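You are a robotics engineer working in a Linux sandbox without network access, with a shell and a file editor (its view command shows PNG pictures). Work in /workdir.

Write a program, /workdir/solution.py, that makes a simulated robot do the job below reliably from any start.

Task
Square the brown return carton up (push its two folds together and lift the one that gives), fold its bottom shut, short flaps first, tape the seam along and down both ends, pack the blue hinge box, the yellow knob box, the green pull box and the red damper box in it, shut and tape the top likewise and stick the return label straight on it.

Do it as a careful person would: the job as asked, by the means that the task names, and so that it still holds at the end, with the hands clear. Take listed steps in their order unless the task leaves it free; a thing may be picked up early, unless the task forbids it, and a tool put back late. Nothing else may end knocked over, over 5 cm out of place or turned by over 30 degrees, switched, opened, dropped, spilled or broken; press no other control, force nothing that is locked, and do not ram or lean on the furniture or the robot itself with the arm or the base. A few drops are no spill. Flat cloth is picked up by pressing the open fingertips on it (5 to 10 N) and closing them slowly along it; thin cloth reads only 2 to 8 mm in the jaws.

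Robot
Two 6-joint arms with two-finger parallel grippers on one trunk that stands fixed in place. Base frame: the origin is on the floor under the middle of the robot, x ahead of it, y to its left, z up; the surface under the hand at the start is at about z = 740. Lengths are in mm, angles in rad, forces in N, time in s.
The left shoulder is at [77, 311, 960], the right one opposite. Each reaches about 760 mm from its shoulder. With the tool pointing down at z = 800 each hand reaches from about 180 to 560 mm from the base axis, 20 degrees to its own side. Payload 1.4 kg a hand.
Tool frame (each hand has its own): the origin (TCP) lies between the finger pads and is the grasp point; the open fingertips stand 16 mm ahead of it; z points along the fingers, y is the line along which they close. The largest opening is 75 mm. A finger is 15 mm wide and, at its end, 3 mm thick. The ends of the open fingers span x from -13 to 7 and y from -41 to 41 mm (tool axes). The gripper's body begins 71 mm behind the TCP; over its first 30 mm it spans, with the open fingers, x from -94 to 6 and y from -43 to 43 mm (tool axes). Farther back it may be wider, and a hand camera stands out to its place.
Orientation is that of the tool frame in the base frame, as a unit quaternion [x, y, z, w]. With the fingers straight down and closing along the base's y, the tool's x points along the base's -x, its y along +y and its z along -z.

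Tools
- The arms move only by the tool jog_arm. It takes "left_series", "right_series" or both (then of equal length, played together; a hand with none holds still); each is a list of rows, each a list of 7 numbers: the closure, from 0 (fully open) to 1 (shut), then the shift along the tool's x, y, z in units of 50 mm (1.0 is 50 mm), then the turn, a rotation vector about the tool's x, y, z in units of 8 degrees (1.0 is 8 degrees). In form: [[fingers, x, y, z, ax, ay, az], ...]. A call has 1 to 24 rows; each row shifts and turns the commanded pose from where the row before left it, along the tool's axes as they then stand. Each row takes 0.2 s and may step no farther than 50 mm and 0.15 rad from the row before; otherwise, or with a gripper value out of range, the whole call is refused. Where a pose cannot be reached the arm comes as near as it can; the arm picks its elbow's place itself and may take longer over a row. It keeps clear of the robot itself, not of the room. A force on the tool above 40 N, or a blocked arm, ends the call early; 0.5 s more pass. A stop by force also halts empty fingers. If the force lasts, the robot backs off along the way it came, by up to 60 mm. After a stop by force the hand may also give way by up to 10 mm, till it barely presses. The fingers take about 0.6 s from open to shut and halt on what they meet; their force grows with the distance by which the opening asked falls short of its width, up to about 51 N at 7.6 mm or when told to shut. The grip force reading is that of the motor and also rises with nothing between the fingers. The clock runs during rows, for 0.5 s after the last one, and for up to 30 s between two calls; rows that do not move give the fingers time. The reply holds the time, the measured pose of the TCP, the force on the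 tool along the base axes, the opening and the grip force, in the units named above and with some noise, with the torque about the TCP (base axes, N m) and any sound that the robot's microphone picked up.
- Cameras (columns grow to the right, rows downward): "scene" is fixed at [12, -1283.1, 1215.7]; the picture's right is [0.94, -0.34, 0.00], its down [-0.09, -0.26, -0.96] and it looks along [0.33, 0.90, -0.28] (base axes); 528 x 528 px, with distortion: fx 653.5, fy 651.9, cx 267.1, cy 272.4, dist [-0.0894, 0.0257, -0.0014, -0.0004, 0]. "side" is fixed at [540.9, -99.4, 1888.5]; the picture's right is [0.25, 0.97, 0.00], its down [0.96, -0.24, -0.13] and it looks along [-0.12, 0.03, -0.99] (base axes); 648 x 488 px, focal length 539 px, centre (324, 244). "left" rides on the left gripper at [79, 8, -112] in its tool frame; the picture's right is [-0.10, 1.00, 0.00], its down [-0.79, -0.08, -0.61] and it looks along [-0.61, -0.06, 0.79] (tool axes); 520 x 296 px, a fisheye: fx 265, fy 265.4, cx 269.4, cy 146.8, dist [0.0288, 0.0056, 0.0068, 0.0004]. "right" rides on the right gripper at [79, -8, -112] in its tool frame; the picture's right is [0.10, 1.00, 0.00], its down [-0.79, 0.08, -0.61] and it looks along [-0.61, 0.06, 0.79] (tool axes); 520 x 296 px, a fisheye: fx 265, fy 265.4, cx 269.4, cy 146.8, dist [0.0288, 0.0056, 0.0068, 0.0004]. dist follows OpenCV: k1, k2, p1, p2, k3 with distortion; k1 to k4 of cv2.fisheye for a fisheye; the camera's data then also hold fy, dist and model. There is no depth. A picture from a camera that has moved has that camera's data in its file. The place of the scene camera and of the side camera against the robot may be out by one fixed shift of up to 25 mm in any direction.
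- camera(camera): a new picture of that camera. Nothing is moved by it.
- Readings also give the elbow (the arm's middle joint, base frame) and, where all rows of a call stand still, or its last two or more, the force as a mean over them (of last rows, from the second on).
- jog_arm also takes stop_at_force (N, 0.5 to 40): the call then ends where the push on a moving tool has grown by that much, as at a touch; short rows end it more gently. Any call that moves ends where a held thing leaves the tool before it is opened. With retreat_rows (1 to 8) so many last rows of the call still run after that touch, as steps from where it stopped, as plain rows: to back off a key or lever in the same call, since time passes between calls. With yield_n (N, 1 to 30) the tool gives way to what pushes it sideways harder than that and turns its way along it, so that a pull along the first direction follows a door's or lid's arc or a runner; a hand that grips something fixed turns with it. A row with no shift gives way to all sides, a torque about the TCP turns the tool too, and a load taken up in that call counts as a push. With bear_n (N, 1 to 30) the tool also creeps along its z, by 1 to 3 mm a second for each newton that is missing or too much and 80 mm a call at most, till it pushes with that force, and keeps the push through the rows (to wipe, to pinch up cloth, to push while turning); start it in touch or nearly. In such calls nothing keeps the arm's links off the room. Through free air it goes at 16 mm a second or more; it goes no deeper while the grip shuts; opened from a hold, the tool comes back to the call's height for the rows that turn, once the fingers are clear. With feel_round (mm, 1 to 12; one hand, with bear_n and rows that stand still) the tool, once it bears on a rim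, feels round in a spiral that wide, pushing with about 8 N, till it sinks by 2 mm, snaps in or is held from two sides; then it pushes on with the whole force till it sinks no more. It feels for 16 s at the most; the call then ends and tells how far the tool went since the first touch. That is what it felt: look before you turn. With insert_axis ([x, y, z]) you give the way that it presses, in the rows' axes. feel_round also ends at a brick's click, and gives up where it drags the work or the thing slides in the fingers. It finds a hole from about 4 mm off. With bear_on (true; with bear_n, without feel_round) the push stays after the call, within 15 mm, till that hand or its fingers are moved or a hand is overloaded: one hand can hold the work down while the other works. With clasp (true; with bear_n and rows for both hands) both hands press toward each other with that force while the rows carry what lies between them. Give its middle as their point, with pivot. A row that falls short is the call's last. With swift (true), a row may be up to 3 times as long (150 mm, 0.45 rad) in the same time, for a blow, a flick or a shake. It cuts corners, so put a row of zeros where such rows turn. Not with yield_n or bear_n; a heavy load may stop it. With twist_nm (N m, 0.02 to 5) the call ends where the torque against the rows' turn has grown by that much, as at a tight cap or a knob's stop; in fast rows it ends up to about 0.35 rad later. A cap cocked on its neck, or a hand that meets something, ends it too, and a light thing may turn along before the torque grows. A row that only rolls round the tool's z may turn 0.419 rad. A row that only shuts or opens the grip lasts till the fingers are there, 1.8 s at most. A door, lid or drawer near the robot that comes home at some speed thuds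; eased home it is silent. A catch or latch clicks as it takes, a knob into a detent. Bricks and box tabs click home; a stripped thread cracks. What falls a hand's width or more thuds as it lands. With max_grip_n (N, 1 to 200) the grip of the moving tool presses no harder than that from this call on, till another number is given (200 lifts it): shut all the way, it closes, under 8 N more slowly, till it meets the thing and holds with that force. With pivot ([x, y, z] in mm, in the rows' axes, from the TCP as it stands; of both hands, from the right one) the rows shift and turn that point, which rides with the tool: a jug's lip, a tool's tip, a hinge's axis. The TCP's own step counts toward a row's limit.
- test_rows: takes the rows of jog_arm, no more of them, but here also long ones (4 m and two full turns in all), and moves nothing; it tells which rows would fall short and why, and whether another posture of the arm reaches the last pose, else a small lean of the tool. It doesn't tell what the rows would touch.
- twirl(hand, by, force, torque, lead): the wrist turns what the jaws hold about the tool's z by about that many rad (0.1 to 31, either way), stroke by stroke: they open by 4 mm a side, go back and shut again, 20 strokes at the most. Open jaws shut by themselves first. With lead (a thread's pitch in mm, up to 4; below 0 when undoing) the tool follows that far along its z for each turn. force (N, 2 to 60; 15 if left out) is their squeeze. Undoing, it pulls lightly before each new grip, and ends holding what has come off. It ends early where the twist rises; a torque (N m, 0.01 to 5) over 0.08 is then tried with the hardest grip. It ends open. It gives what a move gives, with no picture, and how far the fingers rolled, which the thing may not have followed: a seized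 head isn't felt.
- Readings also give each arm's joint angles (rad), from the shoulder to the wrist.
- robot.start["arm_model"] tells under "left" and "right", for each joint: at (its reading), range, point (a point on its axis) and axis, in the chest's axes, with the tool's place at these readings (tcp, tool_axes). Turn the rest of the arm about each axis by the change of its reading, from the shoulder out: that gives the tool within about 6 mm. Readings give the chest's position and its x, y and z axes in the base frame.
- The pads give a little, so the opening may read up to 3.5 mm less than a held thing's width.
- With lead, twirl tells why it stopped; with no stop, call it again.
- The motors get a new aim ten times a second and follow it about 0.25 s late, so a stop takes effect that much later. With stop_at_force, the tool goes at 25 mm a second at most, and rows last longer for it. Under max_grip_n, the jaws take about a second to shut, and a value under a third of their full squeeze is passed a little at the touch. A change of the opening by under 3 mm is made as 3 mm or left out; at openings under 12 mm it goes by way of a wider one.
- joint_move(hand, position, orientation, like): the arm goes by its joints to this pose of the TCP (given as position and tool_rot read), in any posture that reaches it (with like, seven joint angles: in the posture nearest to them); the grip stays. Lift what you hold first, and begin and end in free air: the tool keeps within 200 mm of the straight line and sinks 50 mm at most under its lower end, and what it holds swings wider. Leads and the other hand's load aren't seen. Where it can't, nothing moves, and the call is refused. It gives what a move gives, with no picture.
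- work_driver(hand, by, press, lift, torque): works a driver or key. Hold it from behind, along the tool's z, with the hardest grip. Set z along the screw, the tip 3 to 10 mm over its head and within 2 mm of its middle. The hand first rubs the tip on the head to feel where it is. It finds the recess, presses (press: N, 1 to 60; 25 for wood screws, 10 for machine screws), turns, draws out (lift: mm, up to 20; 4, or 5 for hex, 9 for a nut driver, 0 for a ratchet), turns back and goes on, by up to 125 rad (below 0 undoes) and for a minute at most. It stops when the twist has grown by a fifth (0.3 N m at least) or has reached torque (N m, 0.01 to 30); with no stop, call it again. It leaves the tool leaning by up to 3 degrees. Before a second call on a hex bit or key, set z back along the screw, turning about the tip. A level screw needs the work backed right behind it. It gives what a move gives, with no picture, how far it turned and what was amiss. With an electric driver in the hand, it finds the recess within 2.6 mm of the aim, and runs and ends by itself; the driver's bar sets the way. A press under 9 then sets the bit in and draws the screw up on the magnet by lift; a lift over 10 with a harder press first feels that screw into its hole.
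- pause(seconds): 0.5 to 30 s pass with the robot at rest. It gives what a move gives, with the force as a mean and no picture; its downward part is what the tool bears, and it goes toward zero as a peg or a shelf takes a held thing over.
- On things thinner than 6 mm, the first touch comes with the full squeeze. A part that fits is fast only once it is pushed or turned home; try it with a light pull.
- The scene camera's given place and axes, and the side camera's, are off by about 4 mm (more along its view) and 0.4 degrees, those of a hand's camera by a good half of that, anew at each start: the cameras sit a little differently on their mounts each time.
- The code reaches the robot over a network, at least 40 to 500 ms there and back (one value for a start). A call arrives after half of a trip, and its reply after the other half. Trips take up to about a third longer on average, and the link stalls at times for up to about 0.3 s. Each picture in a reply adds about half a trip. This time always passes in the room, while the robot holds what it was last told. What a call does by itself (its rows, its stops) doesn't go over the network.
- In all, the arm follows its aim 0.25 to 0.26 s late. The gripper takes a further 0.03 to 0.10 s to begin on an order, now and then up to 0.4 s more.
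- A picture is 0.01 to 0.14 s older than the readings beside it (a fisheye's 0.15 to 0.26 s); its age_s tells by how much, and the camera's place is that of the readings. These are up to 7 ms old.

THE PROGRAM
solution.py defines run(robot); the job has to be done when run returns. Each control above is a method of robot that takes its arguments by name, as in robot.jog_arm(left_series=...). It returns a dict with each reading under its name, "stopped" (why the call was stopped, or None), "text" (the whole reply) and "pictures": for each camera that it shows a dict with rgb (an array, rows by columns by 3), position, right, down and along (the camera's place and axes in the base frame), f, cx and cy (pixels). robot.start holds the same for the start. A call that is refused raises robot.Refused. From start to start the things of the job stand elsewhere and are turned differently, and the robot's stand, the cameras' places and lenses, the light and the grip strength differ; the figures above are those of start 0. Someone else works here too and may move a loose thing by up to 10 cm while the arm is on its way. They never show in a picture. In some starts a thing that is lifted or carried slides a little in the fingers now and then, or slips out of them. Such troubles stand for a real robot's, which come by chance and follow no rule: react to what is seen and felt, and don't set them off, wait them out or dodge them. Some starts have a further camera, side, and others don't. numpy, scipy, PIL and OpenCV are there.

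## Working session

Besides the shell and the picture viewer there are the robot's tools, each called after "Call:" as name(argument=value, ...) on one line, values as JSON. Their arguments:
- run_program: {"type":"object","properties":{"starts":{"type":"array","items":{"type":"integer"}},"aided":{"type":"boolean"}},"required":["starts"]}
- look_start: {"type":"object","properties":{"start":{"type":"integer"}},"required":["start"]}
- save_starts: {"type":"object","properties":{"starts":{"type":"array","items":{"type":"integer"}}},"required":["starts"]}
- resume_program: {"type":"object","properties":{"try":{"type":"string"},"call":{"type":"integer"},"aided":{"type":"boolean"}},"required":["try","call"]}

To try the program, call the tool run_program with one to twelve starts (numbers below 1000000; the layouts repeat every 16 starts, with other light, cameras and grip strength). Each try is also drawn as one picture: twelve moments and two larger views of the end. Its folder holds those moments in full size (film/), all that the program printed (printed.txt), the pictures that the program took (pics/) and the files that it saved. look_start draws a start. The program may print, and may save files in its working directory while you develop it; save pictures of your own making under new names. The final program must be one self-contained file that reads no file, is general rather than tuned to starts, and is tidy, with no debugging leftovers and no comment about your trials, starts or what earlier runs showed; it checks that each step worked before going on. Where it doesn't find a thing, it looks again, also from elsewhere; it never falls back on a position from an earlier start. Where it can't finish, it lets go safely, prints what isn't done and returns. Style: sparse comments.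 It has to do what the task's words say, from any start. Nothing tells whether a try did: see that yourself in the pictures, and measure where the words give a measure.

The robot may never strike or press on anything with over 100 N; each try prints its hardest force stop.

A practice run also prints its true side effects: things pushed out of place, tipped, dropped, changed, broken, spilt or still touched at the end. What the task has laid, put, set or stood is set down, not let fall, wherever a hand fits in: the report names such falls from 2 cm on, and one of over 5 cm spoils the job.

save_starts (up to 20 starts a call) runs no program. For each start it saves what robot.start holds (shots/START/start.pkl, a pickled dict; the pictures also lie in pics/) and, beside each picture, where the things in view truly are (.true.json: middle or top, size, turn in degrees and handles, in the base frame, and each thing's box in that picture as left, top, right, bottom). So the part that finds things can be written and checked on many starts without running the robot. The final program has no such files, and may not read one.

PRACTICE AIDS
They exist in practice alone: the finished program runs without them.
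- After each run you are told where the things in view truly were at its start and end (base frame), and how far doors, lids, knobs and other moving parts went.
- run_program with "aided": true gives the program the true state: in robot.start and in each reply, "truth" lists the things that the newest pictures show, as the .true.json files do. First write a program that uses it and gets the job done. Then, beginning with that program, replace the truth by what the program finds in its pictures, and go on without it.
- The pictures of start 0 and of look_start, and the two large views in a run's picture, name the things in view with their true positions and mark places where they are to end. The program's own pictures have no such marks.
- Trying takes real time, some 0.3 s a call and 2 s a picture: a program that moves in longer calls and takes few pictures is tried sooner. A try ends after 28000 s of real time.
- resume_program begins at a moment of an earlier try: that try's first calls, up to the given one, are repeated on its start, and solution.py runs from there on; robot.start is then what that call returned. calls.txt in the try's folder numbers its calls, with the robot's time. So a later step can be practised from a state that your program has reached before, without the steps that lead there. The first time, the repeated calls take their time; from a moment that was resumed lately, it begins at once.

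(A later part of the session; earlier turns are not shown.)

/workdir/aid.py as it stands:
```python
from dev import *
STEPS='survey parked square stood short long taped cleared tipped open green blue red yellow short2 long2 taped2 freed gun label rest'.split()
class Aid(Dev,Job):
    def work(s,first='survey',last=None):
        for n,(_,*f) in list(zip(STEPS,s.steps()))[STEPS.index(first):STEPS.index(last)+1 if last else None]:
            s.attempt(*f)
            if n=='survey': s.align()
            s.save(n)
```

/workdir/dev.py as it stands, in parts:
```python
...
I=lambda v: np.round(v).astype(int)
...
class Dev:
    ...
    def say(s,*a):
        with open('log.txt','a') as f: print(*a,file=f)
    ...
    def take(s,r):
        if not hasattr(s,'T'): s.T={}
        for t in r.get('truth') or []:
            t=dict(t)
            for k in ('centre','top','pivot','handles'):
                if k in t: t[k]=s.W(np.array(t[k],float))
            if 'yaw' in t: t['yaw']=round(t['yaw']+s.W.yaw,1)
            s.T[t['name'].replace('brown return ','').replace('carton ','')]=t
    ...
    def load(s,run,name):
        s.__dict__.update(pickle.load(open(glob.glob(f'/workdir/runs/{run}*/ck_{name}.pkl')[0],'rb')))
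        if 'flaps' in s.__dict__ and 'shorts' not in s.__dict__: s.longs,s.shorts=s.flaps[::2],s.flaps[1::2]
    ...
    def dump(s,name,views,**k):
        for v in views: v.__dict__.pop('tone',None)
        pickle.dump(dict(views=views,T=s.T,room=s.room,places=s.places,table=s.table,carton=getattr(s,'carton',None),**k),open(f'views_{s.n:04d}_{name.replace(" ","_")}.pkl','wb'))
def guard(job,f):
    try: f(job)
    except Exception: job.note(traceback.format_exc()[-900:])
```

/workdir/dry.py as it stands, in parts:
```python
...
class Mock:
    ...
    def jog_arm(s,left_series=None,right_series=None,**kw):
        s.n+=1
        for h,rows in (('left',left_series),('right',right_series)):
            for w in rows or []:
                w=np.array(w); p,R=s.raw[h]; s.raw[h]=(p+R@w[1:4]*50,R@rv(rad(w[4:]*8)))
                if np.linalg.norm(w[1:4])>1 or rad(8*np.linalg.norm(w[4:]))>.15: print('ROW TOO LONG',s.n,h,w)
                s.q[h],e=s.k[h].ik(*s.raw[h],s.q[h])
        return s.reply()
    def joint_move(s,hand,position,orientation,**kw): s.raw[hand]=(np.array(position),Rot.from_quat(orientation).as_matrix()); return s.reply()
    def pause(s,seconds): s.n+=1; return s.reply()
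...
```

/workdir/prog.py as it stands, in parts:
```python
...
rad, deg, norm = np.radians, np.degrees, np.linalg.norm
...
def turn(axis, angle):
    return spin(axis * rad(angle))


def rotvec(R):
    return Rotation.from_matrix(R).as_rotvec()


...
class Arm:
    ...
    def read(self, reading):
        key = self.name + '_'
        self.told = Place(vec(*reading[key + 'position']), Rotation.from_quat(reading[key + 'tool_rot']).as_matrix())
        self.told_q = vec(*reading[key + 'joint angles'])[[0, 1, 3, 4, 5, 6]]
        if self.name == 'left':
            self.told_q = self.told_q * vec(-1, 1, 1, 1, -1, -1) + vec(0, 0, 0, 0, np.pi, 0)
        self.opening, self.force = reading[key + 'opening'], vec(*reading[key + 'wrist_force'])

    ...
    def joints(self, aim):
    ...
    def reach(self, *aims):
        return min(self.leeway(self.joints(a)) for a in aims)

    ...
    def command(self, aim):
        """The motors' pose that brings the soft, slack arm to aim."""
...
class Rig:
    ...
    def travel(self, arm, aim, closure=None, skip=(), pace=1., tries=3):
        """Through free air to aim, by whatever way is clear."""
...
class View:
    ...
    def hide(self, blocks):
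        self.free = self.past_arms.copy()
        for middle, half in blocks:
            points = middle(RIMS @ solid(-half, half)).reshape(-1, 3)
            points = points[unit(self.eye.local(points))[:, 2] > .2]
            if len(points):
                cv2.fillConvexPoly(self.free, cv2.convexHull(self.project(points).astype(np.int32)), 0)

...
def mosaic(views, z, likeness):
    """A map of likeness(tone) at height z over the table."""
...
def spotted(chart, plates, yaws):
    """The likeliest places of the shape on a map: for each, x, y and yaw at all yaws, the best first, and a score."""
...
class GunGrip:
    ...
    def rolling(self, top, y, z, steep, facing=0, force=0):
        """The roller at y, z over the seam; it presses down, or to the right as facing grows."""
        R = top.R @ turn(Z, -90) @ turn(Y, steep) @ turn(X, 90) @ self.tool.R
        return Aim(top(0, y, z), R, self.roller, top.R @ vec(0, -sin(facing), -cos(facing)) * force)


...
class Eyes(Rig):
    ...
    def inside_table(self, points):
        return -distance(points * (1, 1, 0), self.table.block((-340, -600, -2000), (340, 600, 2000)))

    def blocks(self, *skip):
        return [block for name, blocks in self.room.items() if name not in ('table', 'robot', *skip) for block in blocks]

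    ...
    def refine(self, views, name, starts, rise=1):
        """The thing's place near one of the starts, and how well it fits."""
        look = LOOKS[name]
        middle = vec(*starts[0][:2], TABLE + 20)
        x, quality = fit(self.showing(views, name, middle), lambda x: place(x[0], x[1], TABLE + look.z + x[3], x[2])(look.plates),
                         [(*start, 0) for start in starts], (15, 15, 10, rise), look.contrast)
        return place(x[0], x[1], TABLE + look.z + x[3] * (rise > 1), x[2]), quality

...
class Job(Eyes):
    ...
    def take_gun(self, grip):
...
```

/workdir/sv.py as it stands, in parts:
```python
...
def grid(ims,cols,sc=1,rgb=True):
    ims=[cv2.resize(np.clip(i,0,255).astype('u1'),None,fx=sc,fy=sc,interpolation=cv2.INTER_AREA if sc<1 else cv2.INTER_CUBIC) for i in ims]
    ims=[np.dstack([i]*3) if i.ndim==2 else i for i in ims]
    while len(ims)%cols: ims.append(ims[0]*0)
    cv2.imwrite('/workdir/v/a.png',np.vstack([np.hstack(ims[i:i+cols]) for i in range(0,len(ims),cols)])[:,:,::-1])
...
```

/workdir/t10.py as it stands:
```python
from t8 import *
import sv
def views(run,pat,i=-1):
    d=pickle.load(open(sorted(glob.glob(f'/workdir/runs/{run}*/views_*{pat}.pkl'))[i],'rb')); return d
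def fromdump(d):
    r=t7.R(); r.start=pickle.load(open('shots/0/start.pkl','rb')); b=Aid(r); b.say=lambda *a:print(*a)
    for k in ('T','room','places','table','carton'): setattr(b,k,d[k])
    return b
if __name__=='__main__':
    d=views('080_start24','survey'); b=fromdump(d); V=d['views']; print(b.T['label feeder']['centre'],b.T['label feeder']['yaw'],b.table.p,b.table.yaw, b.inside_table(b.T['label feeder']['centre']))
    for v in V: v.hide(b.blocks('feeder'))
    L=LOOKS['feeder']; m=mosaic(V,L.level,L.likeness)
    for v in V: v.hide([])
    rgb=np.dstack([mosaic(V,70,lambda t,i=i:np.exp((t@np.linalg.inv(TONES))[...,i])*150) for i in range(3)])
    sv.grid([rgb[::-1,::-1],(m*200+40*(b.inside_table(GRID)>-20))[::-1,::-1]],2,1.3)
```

```bash
cd /workdir; cat sv.py; cat > t19.py <<'E'
from t10 import *
d=views('095_start36','survey'); b=fromdump(d); V=d['views']; t=b.T['label feeder']; print(t['centre'],t['yaw'],b.places['feeder'])
for v in V: v.hide(b.blocks('feeder')+b.room['robot'][:1])
L=LOOKS['feeder']; m=mosaic(V,L.level,L.likeness)
ch=m*(b.inside_table(GRID)>-20)
for st,sc in islice(spotted(ch,L.stamp,L.yaws),6): print(I(st[0]),round(float(sc),1),round(b.refine(V,'feeder',st[:L.tries],3)[1],2))
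for v in V: v.hide([])
rgb=np.dstack([mosaic(V,70,lambda t,i=i:np.exp((t@np.linalg.inv(TONES))[...,i])*150) for i in range(3)])
d=views('095_start41','0639_blue'); d0=views('095_start41','0614_blue')
print(d0['T']['blue hinge box'],d['T']['blue hinge box'],d['T']['yellow knob box'])
sv.grid([rgb[::-1,::-1],(m*200+40*(b.inside_table(GRID)>-20))[::-1,::-1]]+[v.rgb for v in d['views'][:2]],2,1)
E
python3 t19.py
```

```text
from dev import *
import warnings; warnings.simplefilter('ignore')
def load(st):
    f=f'/workdir/v/sv{st}.pkl'
    if os.path.exists(f): return pickle.load(open(f,'rb'))
    arms,V,T,s0=pickle.load(open(sorted(glob.glob(f'/workdir/runs/*_start{st}/survey.pkl'))[-1],'rb'))
    T['pts']=calibrate(arms,V); whiten(V)
    pickle.dump((arms,V,T,s0),open(f,'wb')); return arms,V,T,s0
def grid(ims,cols,sc=1,rgb=True):
    ims=[cv2.resize(np.clip(i,0,255).astype('u1'),None,fx=sc,fy=sc,interpolation=cv2.INTER_AREA if sc<1 else cv2.INTER_CUBIC) for i in ims]
    ims=[np.dstack([i]*3) if i.ndim==2 else i for i in ims]
    while len(ims)%cols: ims.append(ims[0]*0)
    cv2.imwrite('/workdir/v/a.png',np.vstack([np.hstack(ims[i:i+cols]) for i in range(0,len(ims),cols)])[:,:,::-1])
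def sample(v,P,img=None):
    uv=v.project(P).astype('f4'); c=cv2.remap((v.rgb if img is None else img).astype('f4'),uv[...,0],uv[...,1],cv2.INTER_LINEAR)
    ok=cv2.remap(v.free,uv[...,0],uv[...,1],cv2.INTER_NEAREST)>0
    c[~ok]=np.nan; return c
def ortho(V,pl,z,hx,hy,res=.6,el=.6,far=520):
    a,b=np.mgrid[hy:-hy:-res,-hx:hx:res]; G=pl(np.stack([b,a,a*0],-1)); G[...,2]=z
    S=np.array([sample(v,G) for v in V if unit(v.eye.p-G.mean((0,1)))[2]>el and norm(v.eye.p-pl.p)<far])
    M=np.nan_to_num(np.nanmedian(S,0))
    for x in range(-(hx//50)*50,hx,50): M[:8,int((x+hx)/res)]=(0,255,0) if x else (255,0,0)
    for y in range(-(hy//50)*50,hy,50): M[min(int((hy-y)/res),len(M)-1),:8]=(0,255,0) if y else (255,0,0)
    return M
P=lambda t: place(*t['centre'],t['yaw'])
def overlay(v,pl,size=70,sc=4,col=(0,255,255),all_=False):
    c=v.project(pl.reshape(-1,3).mean(0)); w,h=(size if isinstance(size,tuple) else (size,size)); x0,y0=int(c[0]-w/2),int(c[1]-h/2)
    im=np.pad(v.rgb,((400,400),(400,400),(0,0)))[max(y0+400,0):y0+400+h,max(x0+400,0):x0+400+w]
    if im.shape[:2]!=(h,w): return np.zeros((int(h*sc),int(w*sc),3),'u1')
    im=cv2.resize(im,None,fx=sc,fy=sc,interpolation=cv2.INTER_CUBIC)
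    W=(CORNERS[:,None]+np.linspace(0,1,9)[:,None]*SIDES[:,None]).reshape(-1,3); Q=(W@pl).reshape(-1,3)
    vis=depth(v.eye.p,unit(Q-v.eye.p),pl)>norm(Q-v.eye.p,axis=1)-3
    for p in ((v.project(Q[vis|all_])-(x0,y0)+.5)*sc-.5): cv2.circle(im,np.round(p).astype(int).tolist(),1,col,-1)
    return im
[ 456. -323.  777.] -81.0 Place(p=array([306.5, 134.4, 740. ]), R=array([[-0.1,  1. ,  0. ],
       [-1. , -0.1,  0. ],
       [ 0. ,  0. ,  1. ]]))
[236 708 -80] 46.8 0.14
[144 636 -70] 45.1 0.21
[660 372 -50] 37.3 0.15
[ 404 -160 -100] 35.6 0.17
[ 420 -324  -80] 35.3 0.64
[ 588  448 -130] 35.1 0.05
{'name': 'blue hinge box', 'centre': array([590.7, 523.8, 759. ]), 'size': [100.0, 55.0, 38.0], 'yaw': np.float64(-105.5), 'tilt': 0, 'foot_top_z': [740.0, 778.0]} {'name': 'blue hinge box', 'centre': array([489.9, 498.9, 783. ]), 'size': [100.0, 55.0, 38.0], 'yaw': np.float64(-173.5), 'tilt': 31, 'foot_top_z': [740.0, 827.0]} {'name': 'yellow knob box', 'centre': array([424.8, 510.3, 759. ]), 'size': [75.0, 50.0, 38.0], 'yaw': np.float64(178.5), 'tilt': 0, 'foot_top_z': [740.0, 778.0]}Traceback (most recent call last):
  File "/workdir/t19.py", line 11, in <module>
    sv.grid([rgb[::-1,::-1],(m*200+40*(b.inside_table(GRID)>-20))[::-1,::-1]]+[v.rgb for v in d['views'][:2]],2,1)
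    ~~~~~~~^^^^^^^^^^^^^^^^^^^^^^^^^^^^^^^^^^^^^^^^^^^^^^^^^^^^^^^^^^^^^^^^^^^^^^^^^^^^^^^^^^^^^^^^^^^^^^^^^^^^^^^
  File "/workdir/sv.py", line 13, in grid
    cv2.imwrite('/workdir/v/a.png',np.vstack([np.hstack(ims[i:i+cols]) for i in range(0,len(ims),cols)])[:,:,::-1])
                                   ~~~~~~~~~^^^^^^^^^^^^^^^^^^^^^^^^^^^^^^^^^^^^^^^^^^^^^^^^^^^^^^^^^^^^
    return _nx.concatenate(arrs, 0, dtype=dtype, casting=casting)
           ~~~~~~~~~~~~~~~^^^^^^^^^^^^^^^^^^^^^^^^^^^^^^^^^^^^^^^
ValueError: all the input array dimensions except for the concatenation axis must match exactly, but along dimension 1, the array at index 0 has size 860 and the array at index 1 has size 1040
```

View /workdir/v/a.png

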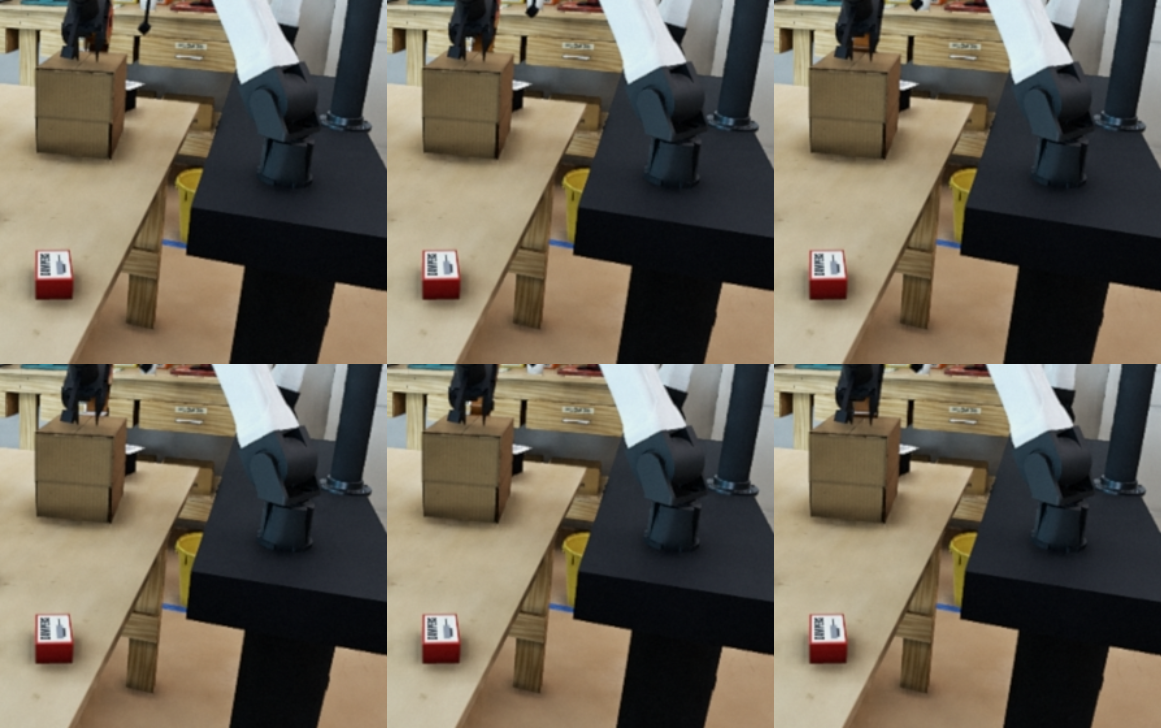

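```bash
cd /workdir; sed -n '/CHECKPOINT taped$/,/^\[614 /p' runs/095_start41/log.txt | cut -c1-140 | grep -E "found|yellow"; python3 - <<'E'
from t10 import *
d=views('095_start41','0639_blue')
for k,p in d['places'].items(): print(k,I(p.p),round(p.yaw), I(d['T'][NAME[k]]['centre']))
E
```

```text
[578 1014s] found red [306 471 113] err [-1 -1  0] q80
[590 1031s] found yellow [217 169  90] err [-225 -339  -86] q81
[590 1031s] yellow [217 169 759] 90 (array([   0,    0, -100]), True)
[602 1047s] found green [525 368  27] err [ 1 -1  0] q76
[614 1063s] found blue [592 523  73] err [ 1 -1 -1] q81
gun [ 310 -380  769] -90 [ 308 -380  769]
carton [475 133 740] -85 [367 -88 866]
feeder [ 468 -327  740] -108 [ 468 -326  777]
green [525 368 755] 27 [524 368 755]
blue [477 494 759] 25 [490 499 783]
red [306 471 754] 113 [307 471 754]
yellow [217 169 759] 90 [425 510 759]
```

```bash
cd /workdir; grep "CHECKPOINT long" runs/095_start47/log.txt; cat > solution.py <<'E'
import sys; sys.path.insert(0,'/workdir')
from aid import *
def main(b):
    b.load('095_start47','long'); b.take(b.robot.start); r=b.right; rb=b.robot
    b.take_gun(TAPING)
    b.travel(r,Aim(vec(380,-330,1000),TAPING.rolling(b.rim(LEGS),-220,0,70).R@turn(Y,0)) if 0 else r.aim.by(120*Z))
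    R=TAPING.rolling(b.rim(LEGS),-220,0,70).R
    def home(P):
        x=rb.joint_move(hand='right',position=P.p.tolist(),orientation=Rotation.from_matrix(P.R).as_quat().tolist()); r.read(x)
        x2=rb.pause(seconds=.6); r.read(x2); return x.get('stopped')
    for x in (380,440,500,560):
        P=r.command(Aim(vec(x,-330,1130),R)); s=home(P)
        b.say('POSE',x,'sag',round(r.sag(r.aim)),'lag',I(P.p-r.told.p),'rot',round(deg(norm(rotvec(P.R.T@r.told.R))),1),s)
        for name,steps,opt in [('0x1',[0],{}),('0x2',[0]*2,{}),('0x4',[0]*4,{}),('up5',[5],{}),('up12',[12],{}),('up30',[30],{}),('dn12',[-12],{}),('up5x6',[5]*6,{}),('up20x3',[20]*3,{}),
                ('0x4 swift',[0]*4,dict(swift=True)),('up12 swift',[12],dict(swift=True)),('up5x4 saf',[5]*4,dict(stop_at_force=35)),('up5x4 yield',[5]*4,dict(yield_n=30)),('up12 yield',[12],dict(yield_n=30))]:
            rows=[[1,*(P.R.T@Z*d/50).tolist(),0,0,0] for d in steps]
            try: y=rb.jog_arm(right_series=rows,**opt)
            except rb.Refused as e: b.say('  ',name,'refused',e); continue
            r.read(y); b.say('  ',name,'lag',I(P.p+Z*sum(steps)-r.told.p),(y['stopped'] or '')[:50]); home(P)
def run(robot): guard(Aid(robot),main)
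E
```

```text
[371 683s] CHECKPOINT long
```

Call:
resume_program(try="095_start47", call=371, aided=true)

```text
start 47: the program ran to its end; ended at 711 s after 23 calls; force stops 0; side effects: rc gun is still touched; picture: runs/096_start47/film.png
truly, at the start (base frame, mm): blue hinge box middle [363.0, 513.0, 759.0], turned -101.0 degrees; brown return carton inside top [395.0, 160.0, 818.0], turned -90.0 degrees; yellow knob box middle [456.0, 558.0, 759.0], turned 101.0 degrees; green pull box middle [642.0, 350.0, 755.0], turned -172.0 degrees; red damper box middle [511.0, 418.0, 754.0], turned 86.0 degrees; return label middle [525.0, -355.0, 815.0], turned -90.0 degrees; brown return carton back bottom flap middle [351.0, 10.0, 751.0], turned to 0.0 degrees (shut 90.0, open 0.0); brown return carton right bottom flap middle [355.0, -25.0, 744.0], turned to -0.0 degrees (shut 90.0, open 0.0); brown return carton back wall middle [440.0, 10.0, 751.0], turned to 178.0 degrees (shut 90.0, open 0.0); brown return carton right wall middle [440.0, -25.0, 744.0], turned to 2.0 degrees (shut 90.0, open 0.0); brown return carton front bottom flap middle [351.0, 160.0, 742.0], turned to 0.0 degrees (shut 90.0, open 0.0); brown return carton left bottom flap middle [355.0, 195.0, 748.0], turned to 0.0 degrees (shut 90.0, open 0.0); brown return carton back top flap middle [529.0, 10.0, 751.0], turned to 0.0 degrees (shut 90.0, open 0.0); brown return carton right top flap middle [525.0, -25.0, 744.0], turned to -0.0 degrees (shut 90.0, open 0.0); brown return carton left wall middle [440.0, 195.0, 748.0], turned to 2.0 degrees (shut 90.0, open 0.0); red tape gun middle [474.0, -206.0, 769.0], turned 10.0 degrees
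truly, at the end (base frame, mm): brown return carton middle [369.0, -92.0, 866.0], turned -83.0 degrees; blue hinge box middle [363.0, 513.0, 759.0], turned -101.0 degrees; brown return carton inside top [445.0, -84.0, 911.0], turned -83.0 degrees; yellow knob box middle [456.0, 558.0, 759.0], turned 101.0 degrees; green pull box middle [642.0, 350.0, 755.0], turned -172.0 degrees; red damper box middle [511.0, 418.0, 754.0], turned 86.0 degrees; return label middle [525.0, -355.0, 815.0], turned -90.0 degrees; red tape gun middle [339.0, -404.0, 978.0], turned -80.0 degrees; brown return carton right wall middle [458.0, -194.0, 866.0], turned to 90.0 degrees (shut 90.0, open 0.0); brown return carton right bottom flap middle [453.0, -157.0, 911.0], turned to 93.2 degrees (shut 90.0, open 0.0); brown return carton front bottom flap middle [399.0, -89.0, 940.0], turned to 53.5 degrees (shut 90.0, open 0.0); brown return carton right top flap middle [458.0, -194.0, 782.0], turned to -0.0 degrees (shut 90.0, open 0.0); label feeder middle [551.0, -355.0, 777.0], turned -90.0 degrees; brown return carton front top flap middle [370.0, -92.0, 778.0], turned to 2.1 degrees (shut 90.0, open 0.0); brown return carton back bottom flap middle [491.0, -78.0, 940.0], turned to 53.2 degrees (shut 90.0, open 0.0); brown return carton back wall middle [521.0, -74.0, 866.0], turned to 90.0 degrees (shut 90.0, open 0.0)
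truly, parts that move: brown return carton back bottom flap turns from 90 (shut) to 0 (open) degrees: 0 at the start, -10 to 90.6 on the way, 53.2 at the end; brown return carton right bottom flap turns from 90 (shut) to 0 (open) degrees: -0 at the start, -0 to 153.3 on the way, 93.2 at the end; brown return carton back wall turns from 90 (shut) to 0 (open) degrees: 178 at the start, 48 to 178 on the way, 90 at the end; brown return carton right wall turns from 90 (shut) to 0 (open) degrees: 2 at the start, 2 to 132 on the way, 90 at the end; brown return carton front bottom flap turns from 90 (shut) to 0 (open) degrees: 0 at the start, -1.1 to 90.7 on the way, 53.5 at the end; brown return carton left bottom flap turns from 90 (shut) to 0 (open) degrees: 0 at the start, 0 to 153.8 on the way, 93.4 at the end; brown return carton back top flap turns from 90 (shut) to 0 (open) degrees: 0 at the start, -2.7 to 2.7 on the way, 0.4 at the end; brown return carton right top flap turns from 90 (shut) to 0 (open) degrees: -0 at the start, -0 to -0 on the way, -0 at the end
```

```bash
cd /workdir; cut -c1-120 runs/096*/log.txt | sed 's/  */ /g; s/stopped in row/STOP/; s/(right hand).*//'
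```

```text
[383 698s] found gun [ 326 -404 -80] err [-3 1 0] q71
[386 703s] found gun hover [ 328 -407 -80] err [-1 -2 0] q78
[389 706s] gun r [ 300 -352 762] miss [-1 -1 0] [0 0 0] F [-2 0 0] o 22
[393 711s] Traceback (most recent call last):
 File "/workdir/dev.py", line 84, in guard
 try: f(job)
 ~^^^^^
 File "solution.py", line 12, in main
 P=r.command(Aim(vec(x,-330,1130),R)); s=home(P)
 ~~~~^^^
 File "solution.py", line 9, in home
 x=rb.joint_move(hand='right',position=P.p.tolist(),orientation=Rotation.from_matrix(P.R).as_quat().tolist()); r.read
 ~~~~~~~~~~~~^^
Refused: it found no way there; nothing moved
```

```bash
cd /workdir; python3 - <<'E'
s=open('solution.py').read()
s=s.replace("""    b.travel(r,Aim(vec(380,-330,1000),TAPING.rolling(b.rim(LEGS),-220,0,70).R@turn(Y,0)) if 0 else r.aim.by(120*Z))
""","")
s=s.replace("""    for x in (380,440,500,560):
        P=r.command(Aim(vec(x,-330,1130),R)); s=home(P)
""","""    with suppress(Trouble): b.travel(r,Aim(vec(430,-280,1120),R),tries=1)
    for x,z in ((430,1120),(400,1160),(470,1120),(520,1120),(570,1120)):
        P=r.command(Aim(vec(x,-280,z),R))
        try: s=home(P)
        except rb.Refused as e: b.say(x,e); continue
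""")
open('solution.py','w').write(s)
E
```

```text
(no output)
```

Call:
resume_program(try="095_start47", call=371, aided=true)

```text
start 47: the program ran to its end; ended at 979 s after 250 calls; force stops 0; side effects: rc gun is still touched; picture: runs/097_start47/film.png
truly, at the start (base frame, mm): blue hinge box middle [363.0, 513.0, 759.0], turned -101.0 degrees; brown return carton inside top [395.0, 160.0, 818.0], turned -90.0 degrees; yellow knob box middle [456.0, 558.0, 759.0], turned 101.0 degrees; green pull box middle [642.0, 350.0, 755.0], turned -172.0 degrees; red damper box middle [511.0, 418.0, 754.0], turned 86.0 degrees; return label middle [525.0, -355.0, 815.0], turned -90.0 degrees; brown return carton back bottom flap middle [351.0, 10.0, 751.0], turned to 0.0 degrees (shut 90.0, open 0.0); brown return carton right bottom flap middle [355.0, -25.0, 744.0], turned to -0.0 degrees (shut 90.0, open 0.0); brown return carton back wall middle [440.0, 10.0, 751.0], turned to 178.0 degrees (shut 90.0, open 0.0); brown return carton right wall middle [440.0, -25.0, 744.0], turned to 2.0 degrees (shut 90.0, open 0.0); brown return carton front bottom flap middle [351.0, 160.0, 742.0], turned to 0.0 degrees (shut 90.0, open 0.0); brown return carton left bottom flap middle [355.0, 195.0, 748.0], turned to 0.0 degrees (shut 90.0, open 0.0); brown return carton back top flap middle [529.0, 10.0, 751.0], turned to 0.0 degrees (shut 90.0, open 0.0); brown return carton right top flap middle [525.0, -25.0, 744.0], turned to -0.0 degrees (shut 90.0, open 0.0); brown return carton left wall middle [440.0, 195.0, 748.0], turned to 2.0 degrees (shut 90.0, open 0.0); red tape gun middle [474.0, -206.0, 769.0], turned 10.0 degrees
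truly, at the end (base frame, mm): brown return carton middle [369.0, -92.0, 866.0], turned -83.0 degrees; blue hinge box middle [363.0, 513.0, 759.0], turned -101.0 degrees; yellow knob box middle [456.0, 558.0, 759.0], turned 101.0 degrees; green pull box middle [642.0, 350.0, 755.0], turned -172.0 degrees; red damper box middle [511.0, 418.0, 754.0], turned 86.0 degrees; return label middle [525.0, -355.0, 815.0], turned -90.0 degrees; red tape gun middle [590.0, -315.0, 1070.0], turned -75.0 degrees; brown return carton right bottom flap middle [453.0, -157.0, 911.0], turned to 93.2 degrees (shut 90.0, open 0.0); brown return carton back bottom flap middle [491.0, -78.0, 940.0], turned to 53.2 degrees (shut 90.0, open 0.0); brown return carton right wall middle [458.0, -194.0, 866.0], turned to 90.0 degrees (shut 90.0, open 0.0); brown return carton front bottom flap middle [399.0, -89.0, 940.0], turned to 53.5 degrees (shut 90.0, open 0.0); brown return carton back wall middle [521.0, -74.0, 866.0], turned to 90.0 degrees (shut 90.0, open 0.0); label feeder middle [551.0, -355.0, 777.0], turned -90.0 degrees; brown return carton left bottom flap middle [437.0, -10.0, 911.0], turned to 93.4 degrees (shut 90.0, open 0.0); brown return carton right top flap middle [458.0, -194.0, 782.0], turned to -0.0 degrees (shut 90.0, open 0.0); brown return carton back top flap middle [521.0, -75.0, 778.0], turned to 0.4 degrees (shut 90.0, open 0.0)
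truly, parts that move: brown return carton back bottom flap turns from 90 (shut) to 0 (open) degrees: 0 at the start, 0 to 53.2 on the way, 53.2 at the end; brown return carton right bottom flap turns from 90 (shut) to 0 (open) degrees: -0 at the start, -0 to 93.2 on the way, 93.2 at the end; brown return carton back wall turns from 90 (shut) to 0 (open) degrees: 178 at the start, 90 to 178 on the way, 90 at the end; brown return carton right wall turns from 90 (shut) to 0 (open) degrees: 2 at the start, 2 to 90 on the way, 90 at the end; brown return carton front bottom flap turns from 90 (shut) to 0 (open) degrees: 0 at the start, 0 to 53.5 on the way, 53.5 at the end; brown return carton left bottom flap turns from 90 (shut) to 0 (open) degrees: 0 at the start, 0 to 93.4 on the way, 93.4 at the end; brown return carton back top flap turns from 90 (shut) to 0 (open) degrees: 0 at the start, 0 to 0.4 on the way, 0.4 at the end; brown return carton right top flap turns from 90 (shut) to 0 (open) degrees: -0 at the start, -0 to -0 on the way, -0 at the end
```

```bash
cd /workdir; cut -c1-120 runs/097*/log.txt | sed 's/  */ /g; s/stopped in row/STOP/; s/(right hand).*//; s/lag //; s/\[ /[/' | tr '\n' ';' | sed 's/POSE/\nPOSE/g'
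```

```text
[383 698s] found gun [326 -404 -80] err [-4 1 0] q70;[386 703s] found gun hover [328 -408 -80] err [-1 -3 0] q78;[390 707s] gun r [300 -352 762] miss [-1 0 0] [0 0 0] F [0 0 0] o 22;[400 719s] STOP 1 ;[400 719s] at r [4 -33 145 -20 86 -19] p [ 427 -281 1096] told [ 427 -276 1124] sent [ 418 -274 1203] F [ 0 0 -3] ;[401 719s] carton [353 -93 866] yaw -83 tilt 90 | bb 53 fb 54 ft 2 lb 93 lw 90 rb 93 rw 90;
POSE 430 sag 54 [-10 -1 57] rot 10.6 None; 0x1 [-10 -1 90] STOP 1 ; 0x2 [-10 -1 90] STOP 2 ; 0x4 [-9 -1 89] STOP 4 ; up5 [-11 -2 85] STOP 1 ; up12 [-12 -1 86] STOP 1 ; up30 [-14 -2 85] STOP 1 ; dn12 [-9 -2 78] STOP 1 ; up5x6 [-13 -2 84] STOP 6 ; up20x3 [-16 -3 81] STOP 3 ; 0x4 swift [-11 -2 82] STOP 4 ; up12 swift [-11 -2 86] STOP 1 ; up5x4 saf [-12 -1 84] STOP 4 ; up5x4 yield [-12 -2 85] STOP 4 ; up12 yield [-11 -2 87] STOP 1 ;
POSE 400 sag 52 [-11 0 47] rot 8.3 None; 0x1 [-13 -1 79] STOP 1 ; 0x2 [-12 -1 88] STOP 2 ; 0x4 [-13 -2 88] STOP 4 ; up5 [-13 -1 83] STOP 1 ; up12 [-10 -1 48] ; up30 [-10 -1 44] ; dn12 [-12 -2 78] STOP 1 ; up5x6 [-9 -1 44] ; up20x3 [-10 -1 41] ; 0x4 swift [-13 -2 79] STOP 4 ; up12 swift [-11 -2 49] ; up5x4 saf [-9 -2 45] ; up5x4 yield [-9 -1 44] ; up12 yield [-12 -2 82] STOP 1 ;
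POSE 470 sag 55 [-6 -3 42] rot 8.6 None; 0x1 [-6 -4 77] STOP 1 ; 0x2 [-6 -4 86] STOP 2 ; 0x4 [-6 -4 90] STOP 4 ; up5 [-8 -3 87] STOP 1 ; up12 [-8 -4 87] STOP 1 ; up30 [-10 -3 87] STOP 1 ; dn12 [-4 -3 40] ; up5x6 [-11 -3 88] STOP 6 ; up20x3 [-14 -4 88] STOP 3 ; 0x4 swift [-7 -3 78] STOP 4 ; up12 swift [-8 -3 87] STOP 1 ; up5x4 saf [-9 -3 87] STOP 4 ; up5x4 yield [-9 -3 87] STOP 4 ; up12 yield [-8 -2 90] STOP 1 ;
POSE 520 sag 58 [-4 -3 50] rot 9.2 None; 0x1 [-4 -4 85] STOP 1 ; 0x2 [-6 -5 91] STOP 2 ; 0x4 [-7 -4 94] STOP 4 ; up5 [-11 -4 91] STOP 1 ; up12 [-11 -4 92] STOP 1 ; up30 [-13 -4 93] STOP 1 ; dn12 [-6 -4 79] STOP 1 ; up5x6 [-13 -4 91] STOP 6 ; up20x3 [-15 -4 91] STOP 3 ; 0x4 swift [-8 -3 80] STOP 4 ; up12 swift [-11 -3 92] STOP 1 ; up5x4 saf [-11 -4 91] STOP 4 ; up5x4 yield [-12 -3 91] STOP 4 ; up12 yield [-10 -4 94] STOP 1 ;
POSE 570 sag 61 [-4 -3 51] rot 9.3 None; 0x1 [-4 -4 86] STOP 1 ; 0x2 [-6 -4 93] STOP 2 ; 0x4 [-8 -4 96] STOP 4 ; up5 [-10 -4 98] STOP 1 ; up12 [-12 -4 96] STOP 1 ; up30 [-14 -5 97] STOP 1 ; dn12 [-9 -4 82] STOP 1 ; up5x6 [-14 -4 97] STOP 6 ; up20x3 [-16 -5 94] STOP 3 ; 0x4 swift [-9 -4 82] STOP 4 ; up12 swift [-11 -3 98] STOP 1 ; up5x4 saf [-13 -3 95] STOP 4 ; up5x4 yield [-13 -3 97] STOP 4 ; up12 yield [-12 -3 99] STOP 1 ;
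```

```bash
cd /workdir; grep "CHECKPOINT long" runs/095_start32/log.txt; cat > solution.py <<'E'
import sys; sys.path.insert(0,'/workdir')
from aid import *
def main(b):
    b.load('095_start47','long'); b.take(b.robot.start); r=b.right; rb=b.robot
    plain=Arm('right',dict(rb.start,**{'chest position':(r.base-vec(60,-300,0)).tolist()}))
    b.take_gun(TAPING)
    R=TAPING.rolling(b.rim(LEGS),-220,0,70).R
    with suppress(Trouble): b.travel(r,Aim(vec(430,-300,1130),R),tries=1)
    g=np.random.default_rng(1); D=[]
    for i in range(260):
        a=Aim(g.uniform((380,-400,1110),(600,-250,1220)),turn(Z,g.uniform(-45,35))@turn(Y,g.uniform(-10,35))@R@turn(Z,rad(0)+g.uniform(-50,15)))
        if r.reach(a)<12: continue
        P=r.command(a)
        try: rb.joint_move(hand='right',position=P.p.tolist(),orientation=Rotation.from_matrix(P.R).as_quat().tolist())
        except rb.Refused: continue
        r.read(rb.pause(seconds=.6))
        d=dict(lag=P.p-r.told.p,rot=rotvec(P.R@r.told.R.T),dq=plain.joints(Aim(*P))-r.told_q,F=r.force,R=P.R,q=r.told_q)
        y=rb.jog_arm(right_series=[[1,0,0,0,0,0,0]]); r.read(y); d.update(stop=y['stopped'],lag2=P.p-r.told.p,text=y['text']); D.append(d)
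        pickle.dump(D,open('probe.pkl','wb'))
        if y['stopped'] and 'held' in y['stopped'] or len(D)>=130: break
def run(robot): guard(Aid(robot),main)
E
```

```text
[465 875s] CHECKPOINT long
```

Call:
resume_program(try="095_start47", call=371, aided=true)

```text
start 47: the program ran to its end; ended at 1145 s after 450 calls; force stops 0; side effects: rc gun is still touched; picture: runs/098_start47/film.png
truly, at the start (base frame, mm): blue hinge box middle [363.0, 513.0, 759.0], turned -101.0 degrees; brown return carton inside top [395.0, 160.0, 818.0], turned -90.0 degrees; yellow knob box middle [456.0, 558.0, 759.0], turned 101.0 degrees; green pull box middle [642.0, 350.0, 755.0], turned -172.0 degrees; red damper box middle [511.0, 418.0, 754.0], turned 86.0 degrees; return label middle [525.0, -355.0, 815.0], turned -90.0 degrees; brown return carton back bottom flap middle [351.0, 10.0, 751.0], turned to 0.0 degrees (shut 90.0, open 0.0); brown return carton right bottom flap middle [355.0, -25.0, 744.0], turned to -0.0 degrees (shut 90.0, open 0.0); brown return carton back wall middle [440.0, 10.0, 751.0], turned to 178.0 degrees (shut 90.0, open 0.0); brown return carton right wall middle [440.0, -25.0, 744.0], turned to 2.0 degrees (shut 90.0, open 0.0); brown return carton front bottom flap middle [351.0, 160.0, 742.0], turned to 0.0 degrees (shut 90.0, open 0.0); brown return carton left bottom flap middle [355.0, 195.0, 748.0], turned to 0.0 degrees (shut 90.0, open 0.0); brown return carton back top flap middle [529.0, 10.0, 751.0], turned to 0.0 degrees (shut 90.0, open 0.0); brown return carton right top flap middle [525.0, -25.0, 744.0], turned to -0.0 degrees (shut 90.0, open 0.0); brown return carton left wall middle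 [440.0, 195.0, 748.0], turned to 2.0 degrees (shut 90.0, open 0.0); red tape gun middle [474.0, -206.0, 769.0], turned 10.0 degrees
truly, at the end (base frame, mm): brown return carton middle [368.0, -85.0, 866.0], turned -84.0 degrees; blue hinge box middle [363.0, 513.0, 759.0], turned -101.0 degrees; brown return carton inside top [445.0, -77.0, 911.0], turned -84.0 degrees; yellow knob box middle [456.0, 558.0, 759.0], turned 101.0 degrees; green pull box middle [642.0, 350.0, 755.0], turned -172.0 degrees; red damper box middle [511.0, 418.0, 754.0], turned 86.0 degrees; return label middle [525.0, -355.0, 815.0], turned -90.0 degrees; red tape gun middle [478.0, -371.0, 1100.0], turned -76.0 degrees; brown return carton right bottom flap middle [454.0, -152.0, 911.0], turned to 93.1 degrees (shut 90.0, open 0.0); brown return carton right wall middle [457.0, -190.0, 866.0], turned to 88.4 degrees (shut 90.0, open 0.0); brown return carton back bottom flap middle [491.0, -76.0, 940.0], turned to 53.2 degrees (shut 90.0, open 0.0); brown return carton front bottom flap middle [399.0, -82.0, 940.0], turned to 53.5 degrees (shut 90.0, open 0.0); brown return carton back wall middle [521.0, -73.0, 866.0], turned to 91.6 degrees (shut 90.0, open 0.0); brown return carton right top flap middle [457.0, -190.0, 782.0], turned to -0.0 degrees (shut 90.0, open 0.0); label feeder middle [551.0, -355.0, 777.0], turned -90.0 degrees; brown return carton left bottom flap middle [436.0, -6.0, 911.0], turned to 93.4 degrees (shut 90.0, open 0.0)
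truly, parts that move: brown return carton back bottom flap turns from 90 (shut) to 0 (open) degrees: 0 at the start, 0 to 53.2 on the way, 53.2 at the end; brown return carton right bottom flap turns from 90 (shut) to 0 (open) degrees: -0 at the start, -0 to 93.2 on the way, 93.1 at the end; brown return carton back wall turns from 90 (shut) to 0 (open) degrees: 178 at the start, 90 to 178 on the way, 91.6 at the end; brown return carton right wall turns from 90 (shut) to 0 (open) degrees: 2 at the start, 2 to 90 on the way, 88.4 at the end; brown return carton front bottom flap turns from 90 (shut) to 0 (open) degrees: 0 at the start, 0 to 53.5 on the way, 53.5 at the end; brown return carton left bottom flap turns from 90 (shut) to 0 (open) degrees: 0 at the start, 0 to 93.4 on the way, 93.4 at the end; brown return carton back top flap turns from 90 (shut) to 0 (open) degrees: 0 at the start, 0 to 0.4 on the way, 0.4 at the end; brown return carton right top flap turns from 90 (shut) to 0 (open) degrees: -0 at the start, -0 to -0 on the way, -0 at the end
```

```bash
cd /workdir; tail -3 runs/098*/log.txt | cut -c1-200; cat > t20.py <<'E'
from dev import *
D=pickle.load(open(glob.glob('runs/098*/probe.pkl')[0],'rb')); S=np.array([bool(d['stop']) for d in D]); print(len(D),S.sum())
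F={'lag':[norm(d['lag']) for d in D],'lagz':[d['lag'][2] for d in D],'rot':[deg(norm(d['rot'])) for d in D],'maxq':[deg(np.abs(d['dq']).max()) for d in D],'normq':[deg(norm(d['dq'])) for d in D],'tilt':[deg(norm(np.cross(d['rot'],d['R'][:,2]))) for d in D]}
for k,v in F.items():
    v=np.array(v); err=min((((v>t)!=S).sum(),t) for t in v); print(k,'errors',err,'max pass',v[~S].max().round(1),'min stop',v[S].min().round(1))
print([d['text'] for d in D if d['stop']][0][:900])
E
python3 t20.py
```

```text
[398 717s] stopped in row 1 (right hand): the arm was blocked; the commanded pose is now the measured one
[398 717s]   at r [ -2 -30 142  -9  81 -28] p [ 428 -311 1059] told [ 433 -307 1087] sent [ 437 -305 1160] F [ 1  0 -3] o 22
[399 717s]  carton [353 -93 866] yaw -83 tilt 90 | bb 53 fb 54 ft 2 lb 93 lw 90 rb 93 rw 90
130 21
lag errors (np.int64(11), np.float64(47.28267482920373)) max pass 54.7 min stop 41.1
lagz errors (np.int64(12), np.float64(46.640163122598096)) max pass 54.5 min stop 40.5
rot errors (np.int64(17), np.float64(11.731527404952484)) max pass 12.7 min stop 7.0
maxq errors (np.int64(11), np.float64(6.587318379866068)) max pass 7.2 min stop 4.7
normq errors (np.int64(9), np.float64(6.9500455128483924)) max pass 7.7 min stop 5.9
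tilt errors (np.int64(11), np.float64(8.005176990541255)) max pass 8.5 min stop 7.0
clock: 740.7
left_position: [284.1, 464.9, 981.3]
left_tool_rot: [-0.286, 0.948, 0.048, 0.135]
left_wrist_force: [0.3, -0.8, 0.1]
left_mean force: [0.14, 0.17, -0.18]
left_torque: [-0.02, 0.02, 0.01]
left_opening: 74.9
left_gripper_force: 0.1
left_joint angles: [-0.627, -0.075, 0.0, 1.881, 1.047, 1.573, -0.04]
left_elbow: [59.9, 300.3, 1223.0]
right_position: [411.2, -270.7, 1184.2]
right_tool_rot: [-0.266, 0.625, 0.046, 0.732]
right_wrist_force: [0.3, 0.2, -3.3]
right_mean force: [1.09, 0.03, -3.16]
right_torque: [0.16, -0.02, 0.0]
right_opening: 21.7
right_gripper_force: 50.3
right_joint angles: [-0.171, -0.595, 0.0, 2.299, -0.229, 0.935, -0.281]
right_elbow: [-65.8, -278.2, 1179.1]
right joints allow a turn about the tool's z of: [2.269, -1.571]
chest position: [0.1, -0.0, 959.9]
chest axes: [[1.0, 0.0, -0.0001], [0.0, 1.0, 0.0], [0.0001, 0.0, 1.0]]
stops so far: 2
stopped in row 1 (r
```

```bash
cd /workdir; cat >> t20.py <<'E'
print()
for d in sorted(D,key=lambda d:-norm(d['lag']))[:62]:
    print('S' if d['stop'] else '.',round(norm(d['lag'])),round(deg(norm(d['rot'])),1),deg(d['dq']),I(d['F']),I(deg(d['q'])))
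E
python3 t20.py | tail -62 | sed 's/  */ /g; s/\[ /[/g'
```

```text
S 58 11.8 [0.3 -1.1 -2.5 -6.1 0.4 -3.4] [-2 0 -6] [-8 5 103 -35 56 -54]
S 57 13.4 [-0.2 -2.4 -0.7 -7.8 0. -3.3] [2 0 -3] [-10 -13 122 -19 48 -66]
. 55 9.8 [-0. -1.4 -2.8 -4.1 1.1 -3.1] [-2 0 -6] [4 6 87 16 73 -66]
S 54 11.6 [0.1 -2.2 -0.7 -7.1 -0. -3.1] [2 0 -4] [-2 -17 120 -8 63 -66]
S 53 10.0 [0.1 -0.8 -2.7 -5.6 0.5 -3.2] [-2 -1 -6] [3 -19 114 7 81 -64]
S 53 9.3 [0.1 -1.3 -1.7 -6.1 0.4 -1.1] [1 0 -5] [3 1 101 -12 90 -14]
S 53 11.9 [0. -1.8 -1.3 -6.9 -0.2 -2.7] [0 -1 -4] [-21 -22 109 13 55 -78]
S 53 10.8 [0. -1. -2.1 -7.2 0.2 -0.8] [-1 0 -5] [-20 -1 107 -36 53 -12]
S 52 13.6 [-0.4 -1.8 -1. -8.2 -0.1 -3.2] [1 0 -3] [-24 -38 140 -13 42 -69]
S 52 10.8 [-0.3 -0.8 -2.3 -6.8 0.1 -1.5] [-1 1 -4] [-14 -34 129 -7 61 -30]
. 52 8.5 [-0.3 -1. -2.6 -4.9 0.6 -1.1] [-1 1 -5] [6 7 100 -11 94 -11]
S 52 11.9 [-0.2 -2.4 -0.9 -6.5 -0.3 -3.2] [2 0 -2] [-4 -16 113 10 56 -69]
S 50 7.8 [0.1 -2.6 -0.7 -5.3 0.8 -2.4] [3 0 -4] [7 2 101 -17 116 -45]
. 49 10.8 [-0.1 -1.8 -2.1 -5.2 0.2 -2.6] [0 0 -6] [-11 -11 89 34 55 -67]
S 49 10.1 [-0.2 -1.8 -0.9 -6.1 -0.1 -2.9] [1 0 -4] [-12 -15 114 -7 71 -61]
. 49 11.4 [-0.3 -2.5 -2.2 -4.4 -1.2 -2.5] [0 0 -5] [-22 1 81 45 34 -87]
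S 48 10.6 [0.3 -1.5 -0.8 -7. 0.2 -3.2] [2 0 -2] [-6 -36 131 -3 72 -72]
S 47 8.1 [0.5 -2. -0.6 -5.2 0.3 -2.8] [2 0 -3] [0 3 86 0 96 -59]
. 47 12.7 [-0.1 -1.8 -1.7 -6.6 -1.2 -2.8] [1 -1 -4] [-29 -4 92 18 23 -89]
. 47 8.9 [-0.1 -0.6 -1.8 -5.8 0.7 -3. ] [-1 -1 -5] [10 0 92 -2 89 -69]
S 47 9.2 [0.2 -1.8 -0.7 -6.7 -0. -0.6] [0 0 -3] [-8 -35 137 -27 85 -10]
. 47 9.5 [-0.1 -0.8 -2.5 -4.4 0.3 -2.9] [-2 -1 -6] [-1 17 61 38 61 -84]
. 46 8.7 [-0.5 -1.5 -2.5 -4.5 0.2 -0.5] [0 -1 -5] [-25 -36 133 -5 58 -13]
. 46 10.5 [-0.1 -0.6 -2.9 -4.3 0.2 -3.5] [-2 0 -7] [-4 18 58 28 47 -64]
. 46 7.1 [-0. -3. -0.9 -3.8 -0.3 -1. ] [2 0 -4] [11 11 102 -31 136 -22]
. 46 10.3 [-0. -0.8 -2.4 -6. -0.3 -1.5] [-2 0 -5] [-23 1 105 -32 37 -26]
S 46 7.0 [0.2 -2.3 -0.8 -4.7 0.2 -2.7] [2 0 -3] [2 4 95 -12 115 -50]
. 45 11.7 [-0.3 -2.1 -1. -6.3 -1. -2.5] [2 -1 -4] [-16 -11 116 -12 31 -60]
. 45 11.0 [-0.3 -1.7 -2. -5.1 0. -3. ] [0 1 -4] [-22 -19 88 47 50 -88]
. 45 8.0 [-0. -1.6 -1.1 -5.4 0.5 -1.1] [-1 0 -4] [-4 -1 102 -4 99 -13]
. 45 8.4 [-0.2 -0.6 -2.2 -5.2 -0.3 -1.3] [-2 0 -5] [-10 -10 98 3 76 -25]
. 45 10.7 [-0.3 -1. -2.2 -5.4 0. -2.7] [-2 1 -5] [-10 -6 94 31 46 -74]
. 45 10.5 [0.1 -0.9 -2.1 -5.7 -1.2 -2.2] [-1 1 -4] [-22 6 92 7 41 -54]
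. 44 9.8 [-0.2 -0.6 -2.2 -6.1 -0.1 -1.2] [-2 1 -4] [-16 11 108 -48 44 -17]
. 44 7.7 [-0.1 -0.6 -2.3 -5.2 -0.3 -2.6] [-2 0 -4] [1 -16 131 -31 110 -63]
S 44 8.3 [0.3 -1.9 -0.8 -5.8 0.3 -2.6] [2 1 -3] [12 -23 136 -26 103 -40]
S 44 10.0 [-0.3 -1.6 -0.8 -7.1 -0.1 -1. ] [1 0 -3] [-10 -35 131 -19 54 -17]
. 44 9.6 [-0.1 -1.2 -1.2 -6.5 -0. -1.6] [0 1 -4] [1 -35 121 9 65 -35]
S 44 10.8 [0.4 -0.8 -1. -6.9 0.2 -3.4] [-1 0 -3] [-13 -37 146 -28 57 -63]
. 43 7.7 [-0.3 -0.9 -1.8 -5.2 0.9 -2. ] [-1 -1 -5] [6 -3 95 2 103 -44]
S 43 8.7 [0. -1.5 -0.7 -6.5 -0.4 -1.7] [1 -1 -3] [-3 -38 138 -16 99 -34]
. 43 7.9 [-0.3 -1.3 -1.7 -4.4 -0. -1.2] [-2 1 -7] [-8 22 50 35 71 -36]
. 43 8.6 [-0. -0.8 -2.1 -4.6 -0.1 -2.1] [-1 0 -5] [-11 9 70 28 66 -53]
. 43 10.0 [-0.1 -1. -2. -4.9 -0.6 -2.8] [-2 1 -6] [-11 5 81 32 47 -80]
. 42 8.1 [0.4 -0.8 -2. -4.5 0.6 -2.3] [-2 -1 -6] [3 10 73 18 76 -37]
. 42 7.7 [-0. -2.3 -0.5 -4.8 0.9 -2.4] [2 0 -4] [4 -3 100 12 99 -45]
. 42 10.1 [-0.3 -2.1 -1.2 -4.9 -1.3 -2. ] [0 1 -4] [-22 4 87 24 31 -59]
. 41 9.7 [-0.4 -0.6 -1.9 -5.4 -0. -2.2] [-2 1 -3] [-6 -13 128 -33 43 -46]
. 41 9.7 [-0.5 -1.1 -2.2 -4.2 -1.4 -2.4] [-1 1 -5] [-22 16 77 30 33 -83]
. 41 10.5 [-0.3 -1.7 -1.9 -4.9 -0.3 -2.6] [0 1 -5] [-16 -12 88 49 41 -91]
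S 41 9.8 [-0.1 -0.7 -0.9 -6.7 -0. -2. ] [0 1 -3] [-14 -28 129 -23 58 -32]
. 41 7.3 [-0.1 -0.6 -1.9 -5.1 0.2 -0.8] [-1 0 -4] [10 -11 111 -14 112 -8]
. 41 7.6 [-0.4 -0.8 -2. -4.3 -0.6 -0.7] [-2 0 -6] [-5 12 72 13 61 -18]
. 41 10.2 [-0.5 -1.9 -0.4 -6. 0.1 -2.9] [1 1 -3] [1 -25 111 28 59 -84]
. 40 10.0 [0.3 -2.2 -0.6 -5.8 0.2 -1.9] [1 -2 -4] [-25 -11 91 36 47 -74]
. 40 7.9 [0.3 -1.8 -0.6 -5.6 1.2 -2. ] [0 0 -3] [2 -16 96 23 102 -41]
. 40 8.1 [0.4 -0.9 -0.9 -5.9 0.4 -1.9] [0 0 -3] [0 -30 122 -5 88 -34]
. 40 7.5 [-0.5 -0.8 -1.8 -4.4 0.4 -2.9] [-2 0 -6] [8 -10 92 25 89 -56]
. 40 8.6 [-0.3 -1.3 -0.5 -5.9 0.4 -3. ] [1 1 -3] [2 -22 114 12 84 -52]
. 39 9.1 [-0.3 -1.5 -0.8 -6.3 -0. -0.7] [1 1 -2] [-29 -39 134 -20 52 -6]
. 39 7.3 [0.1 -1.9 -0.8 -5.1 0.2 -0.8] [1 -1 -3] [7 -5 97 0 123 -12]
. 39 5.7 [0. -1. -2.6 -2.2 2. -2.7] [-1 -1 -6] [13 11 76 18 114 -43]
```

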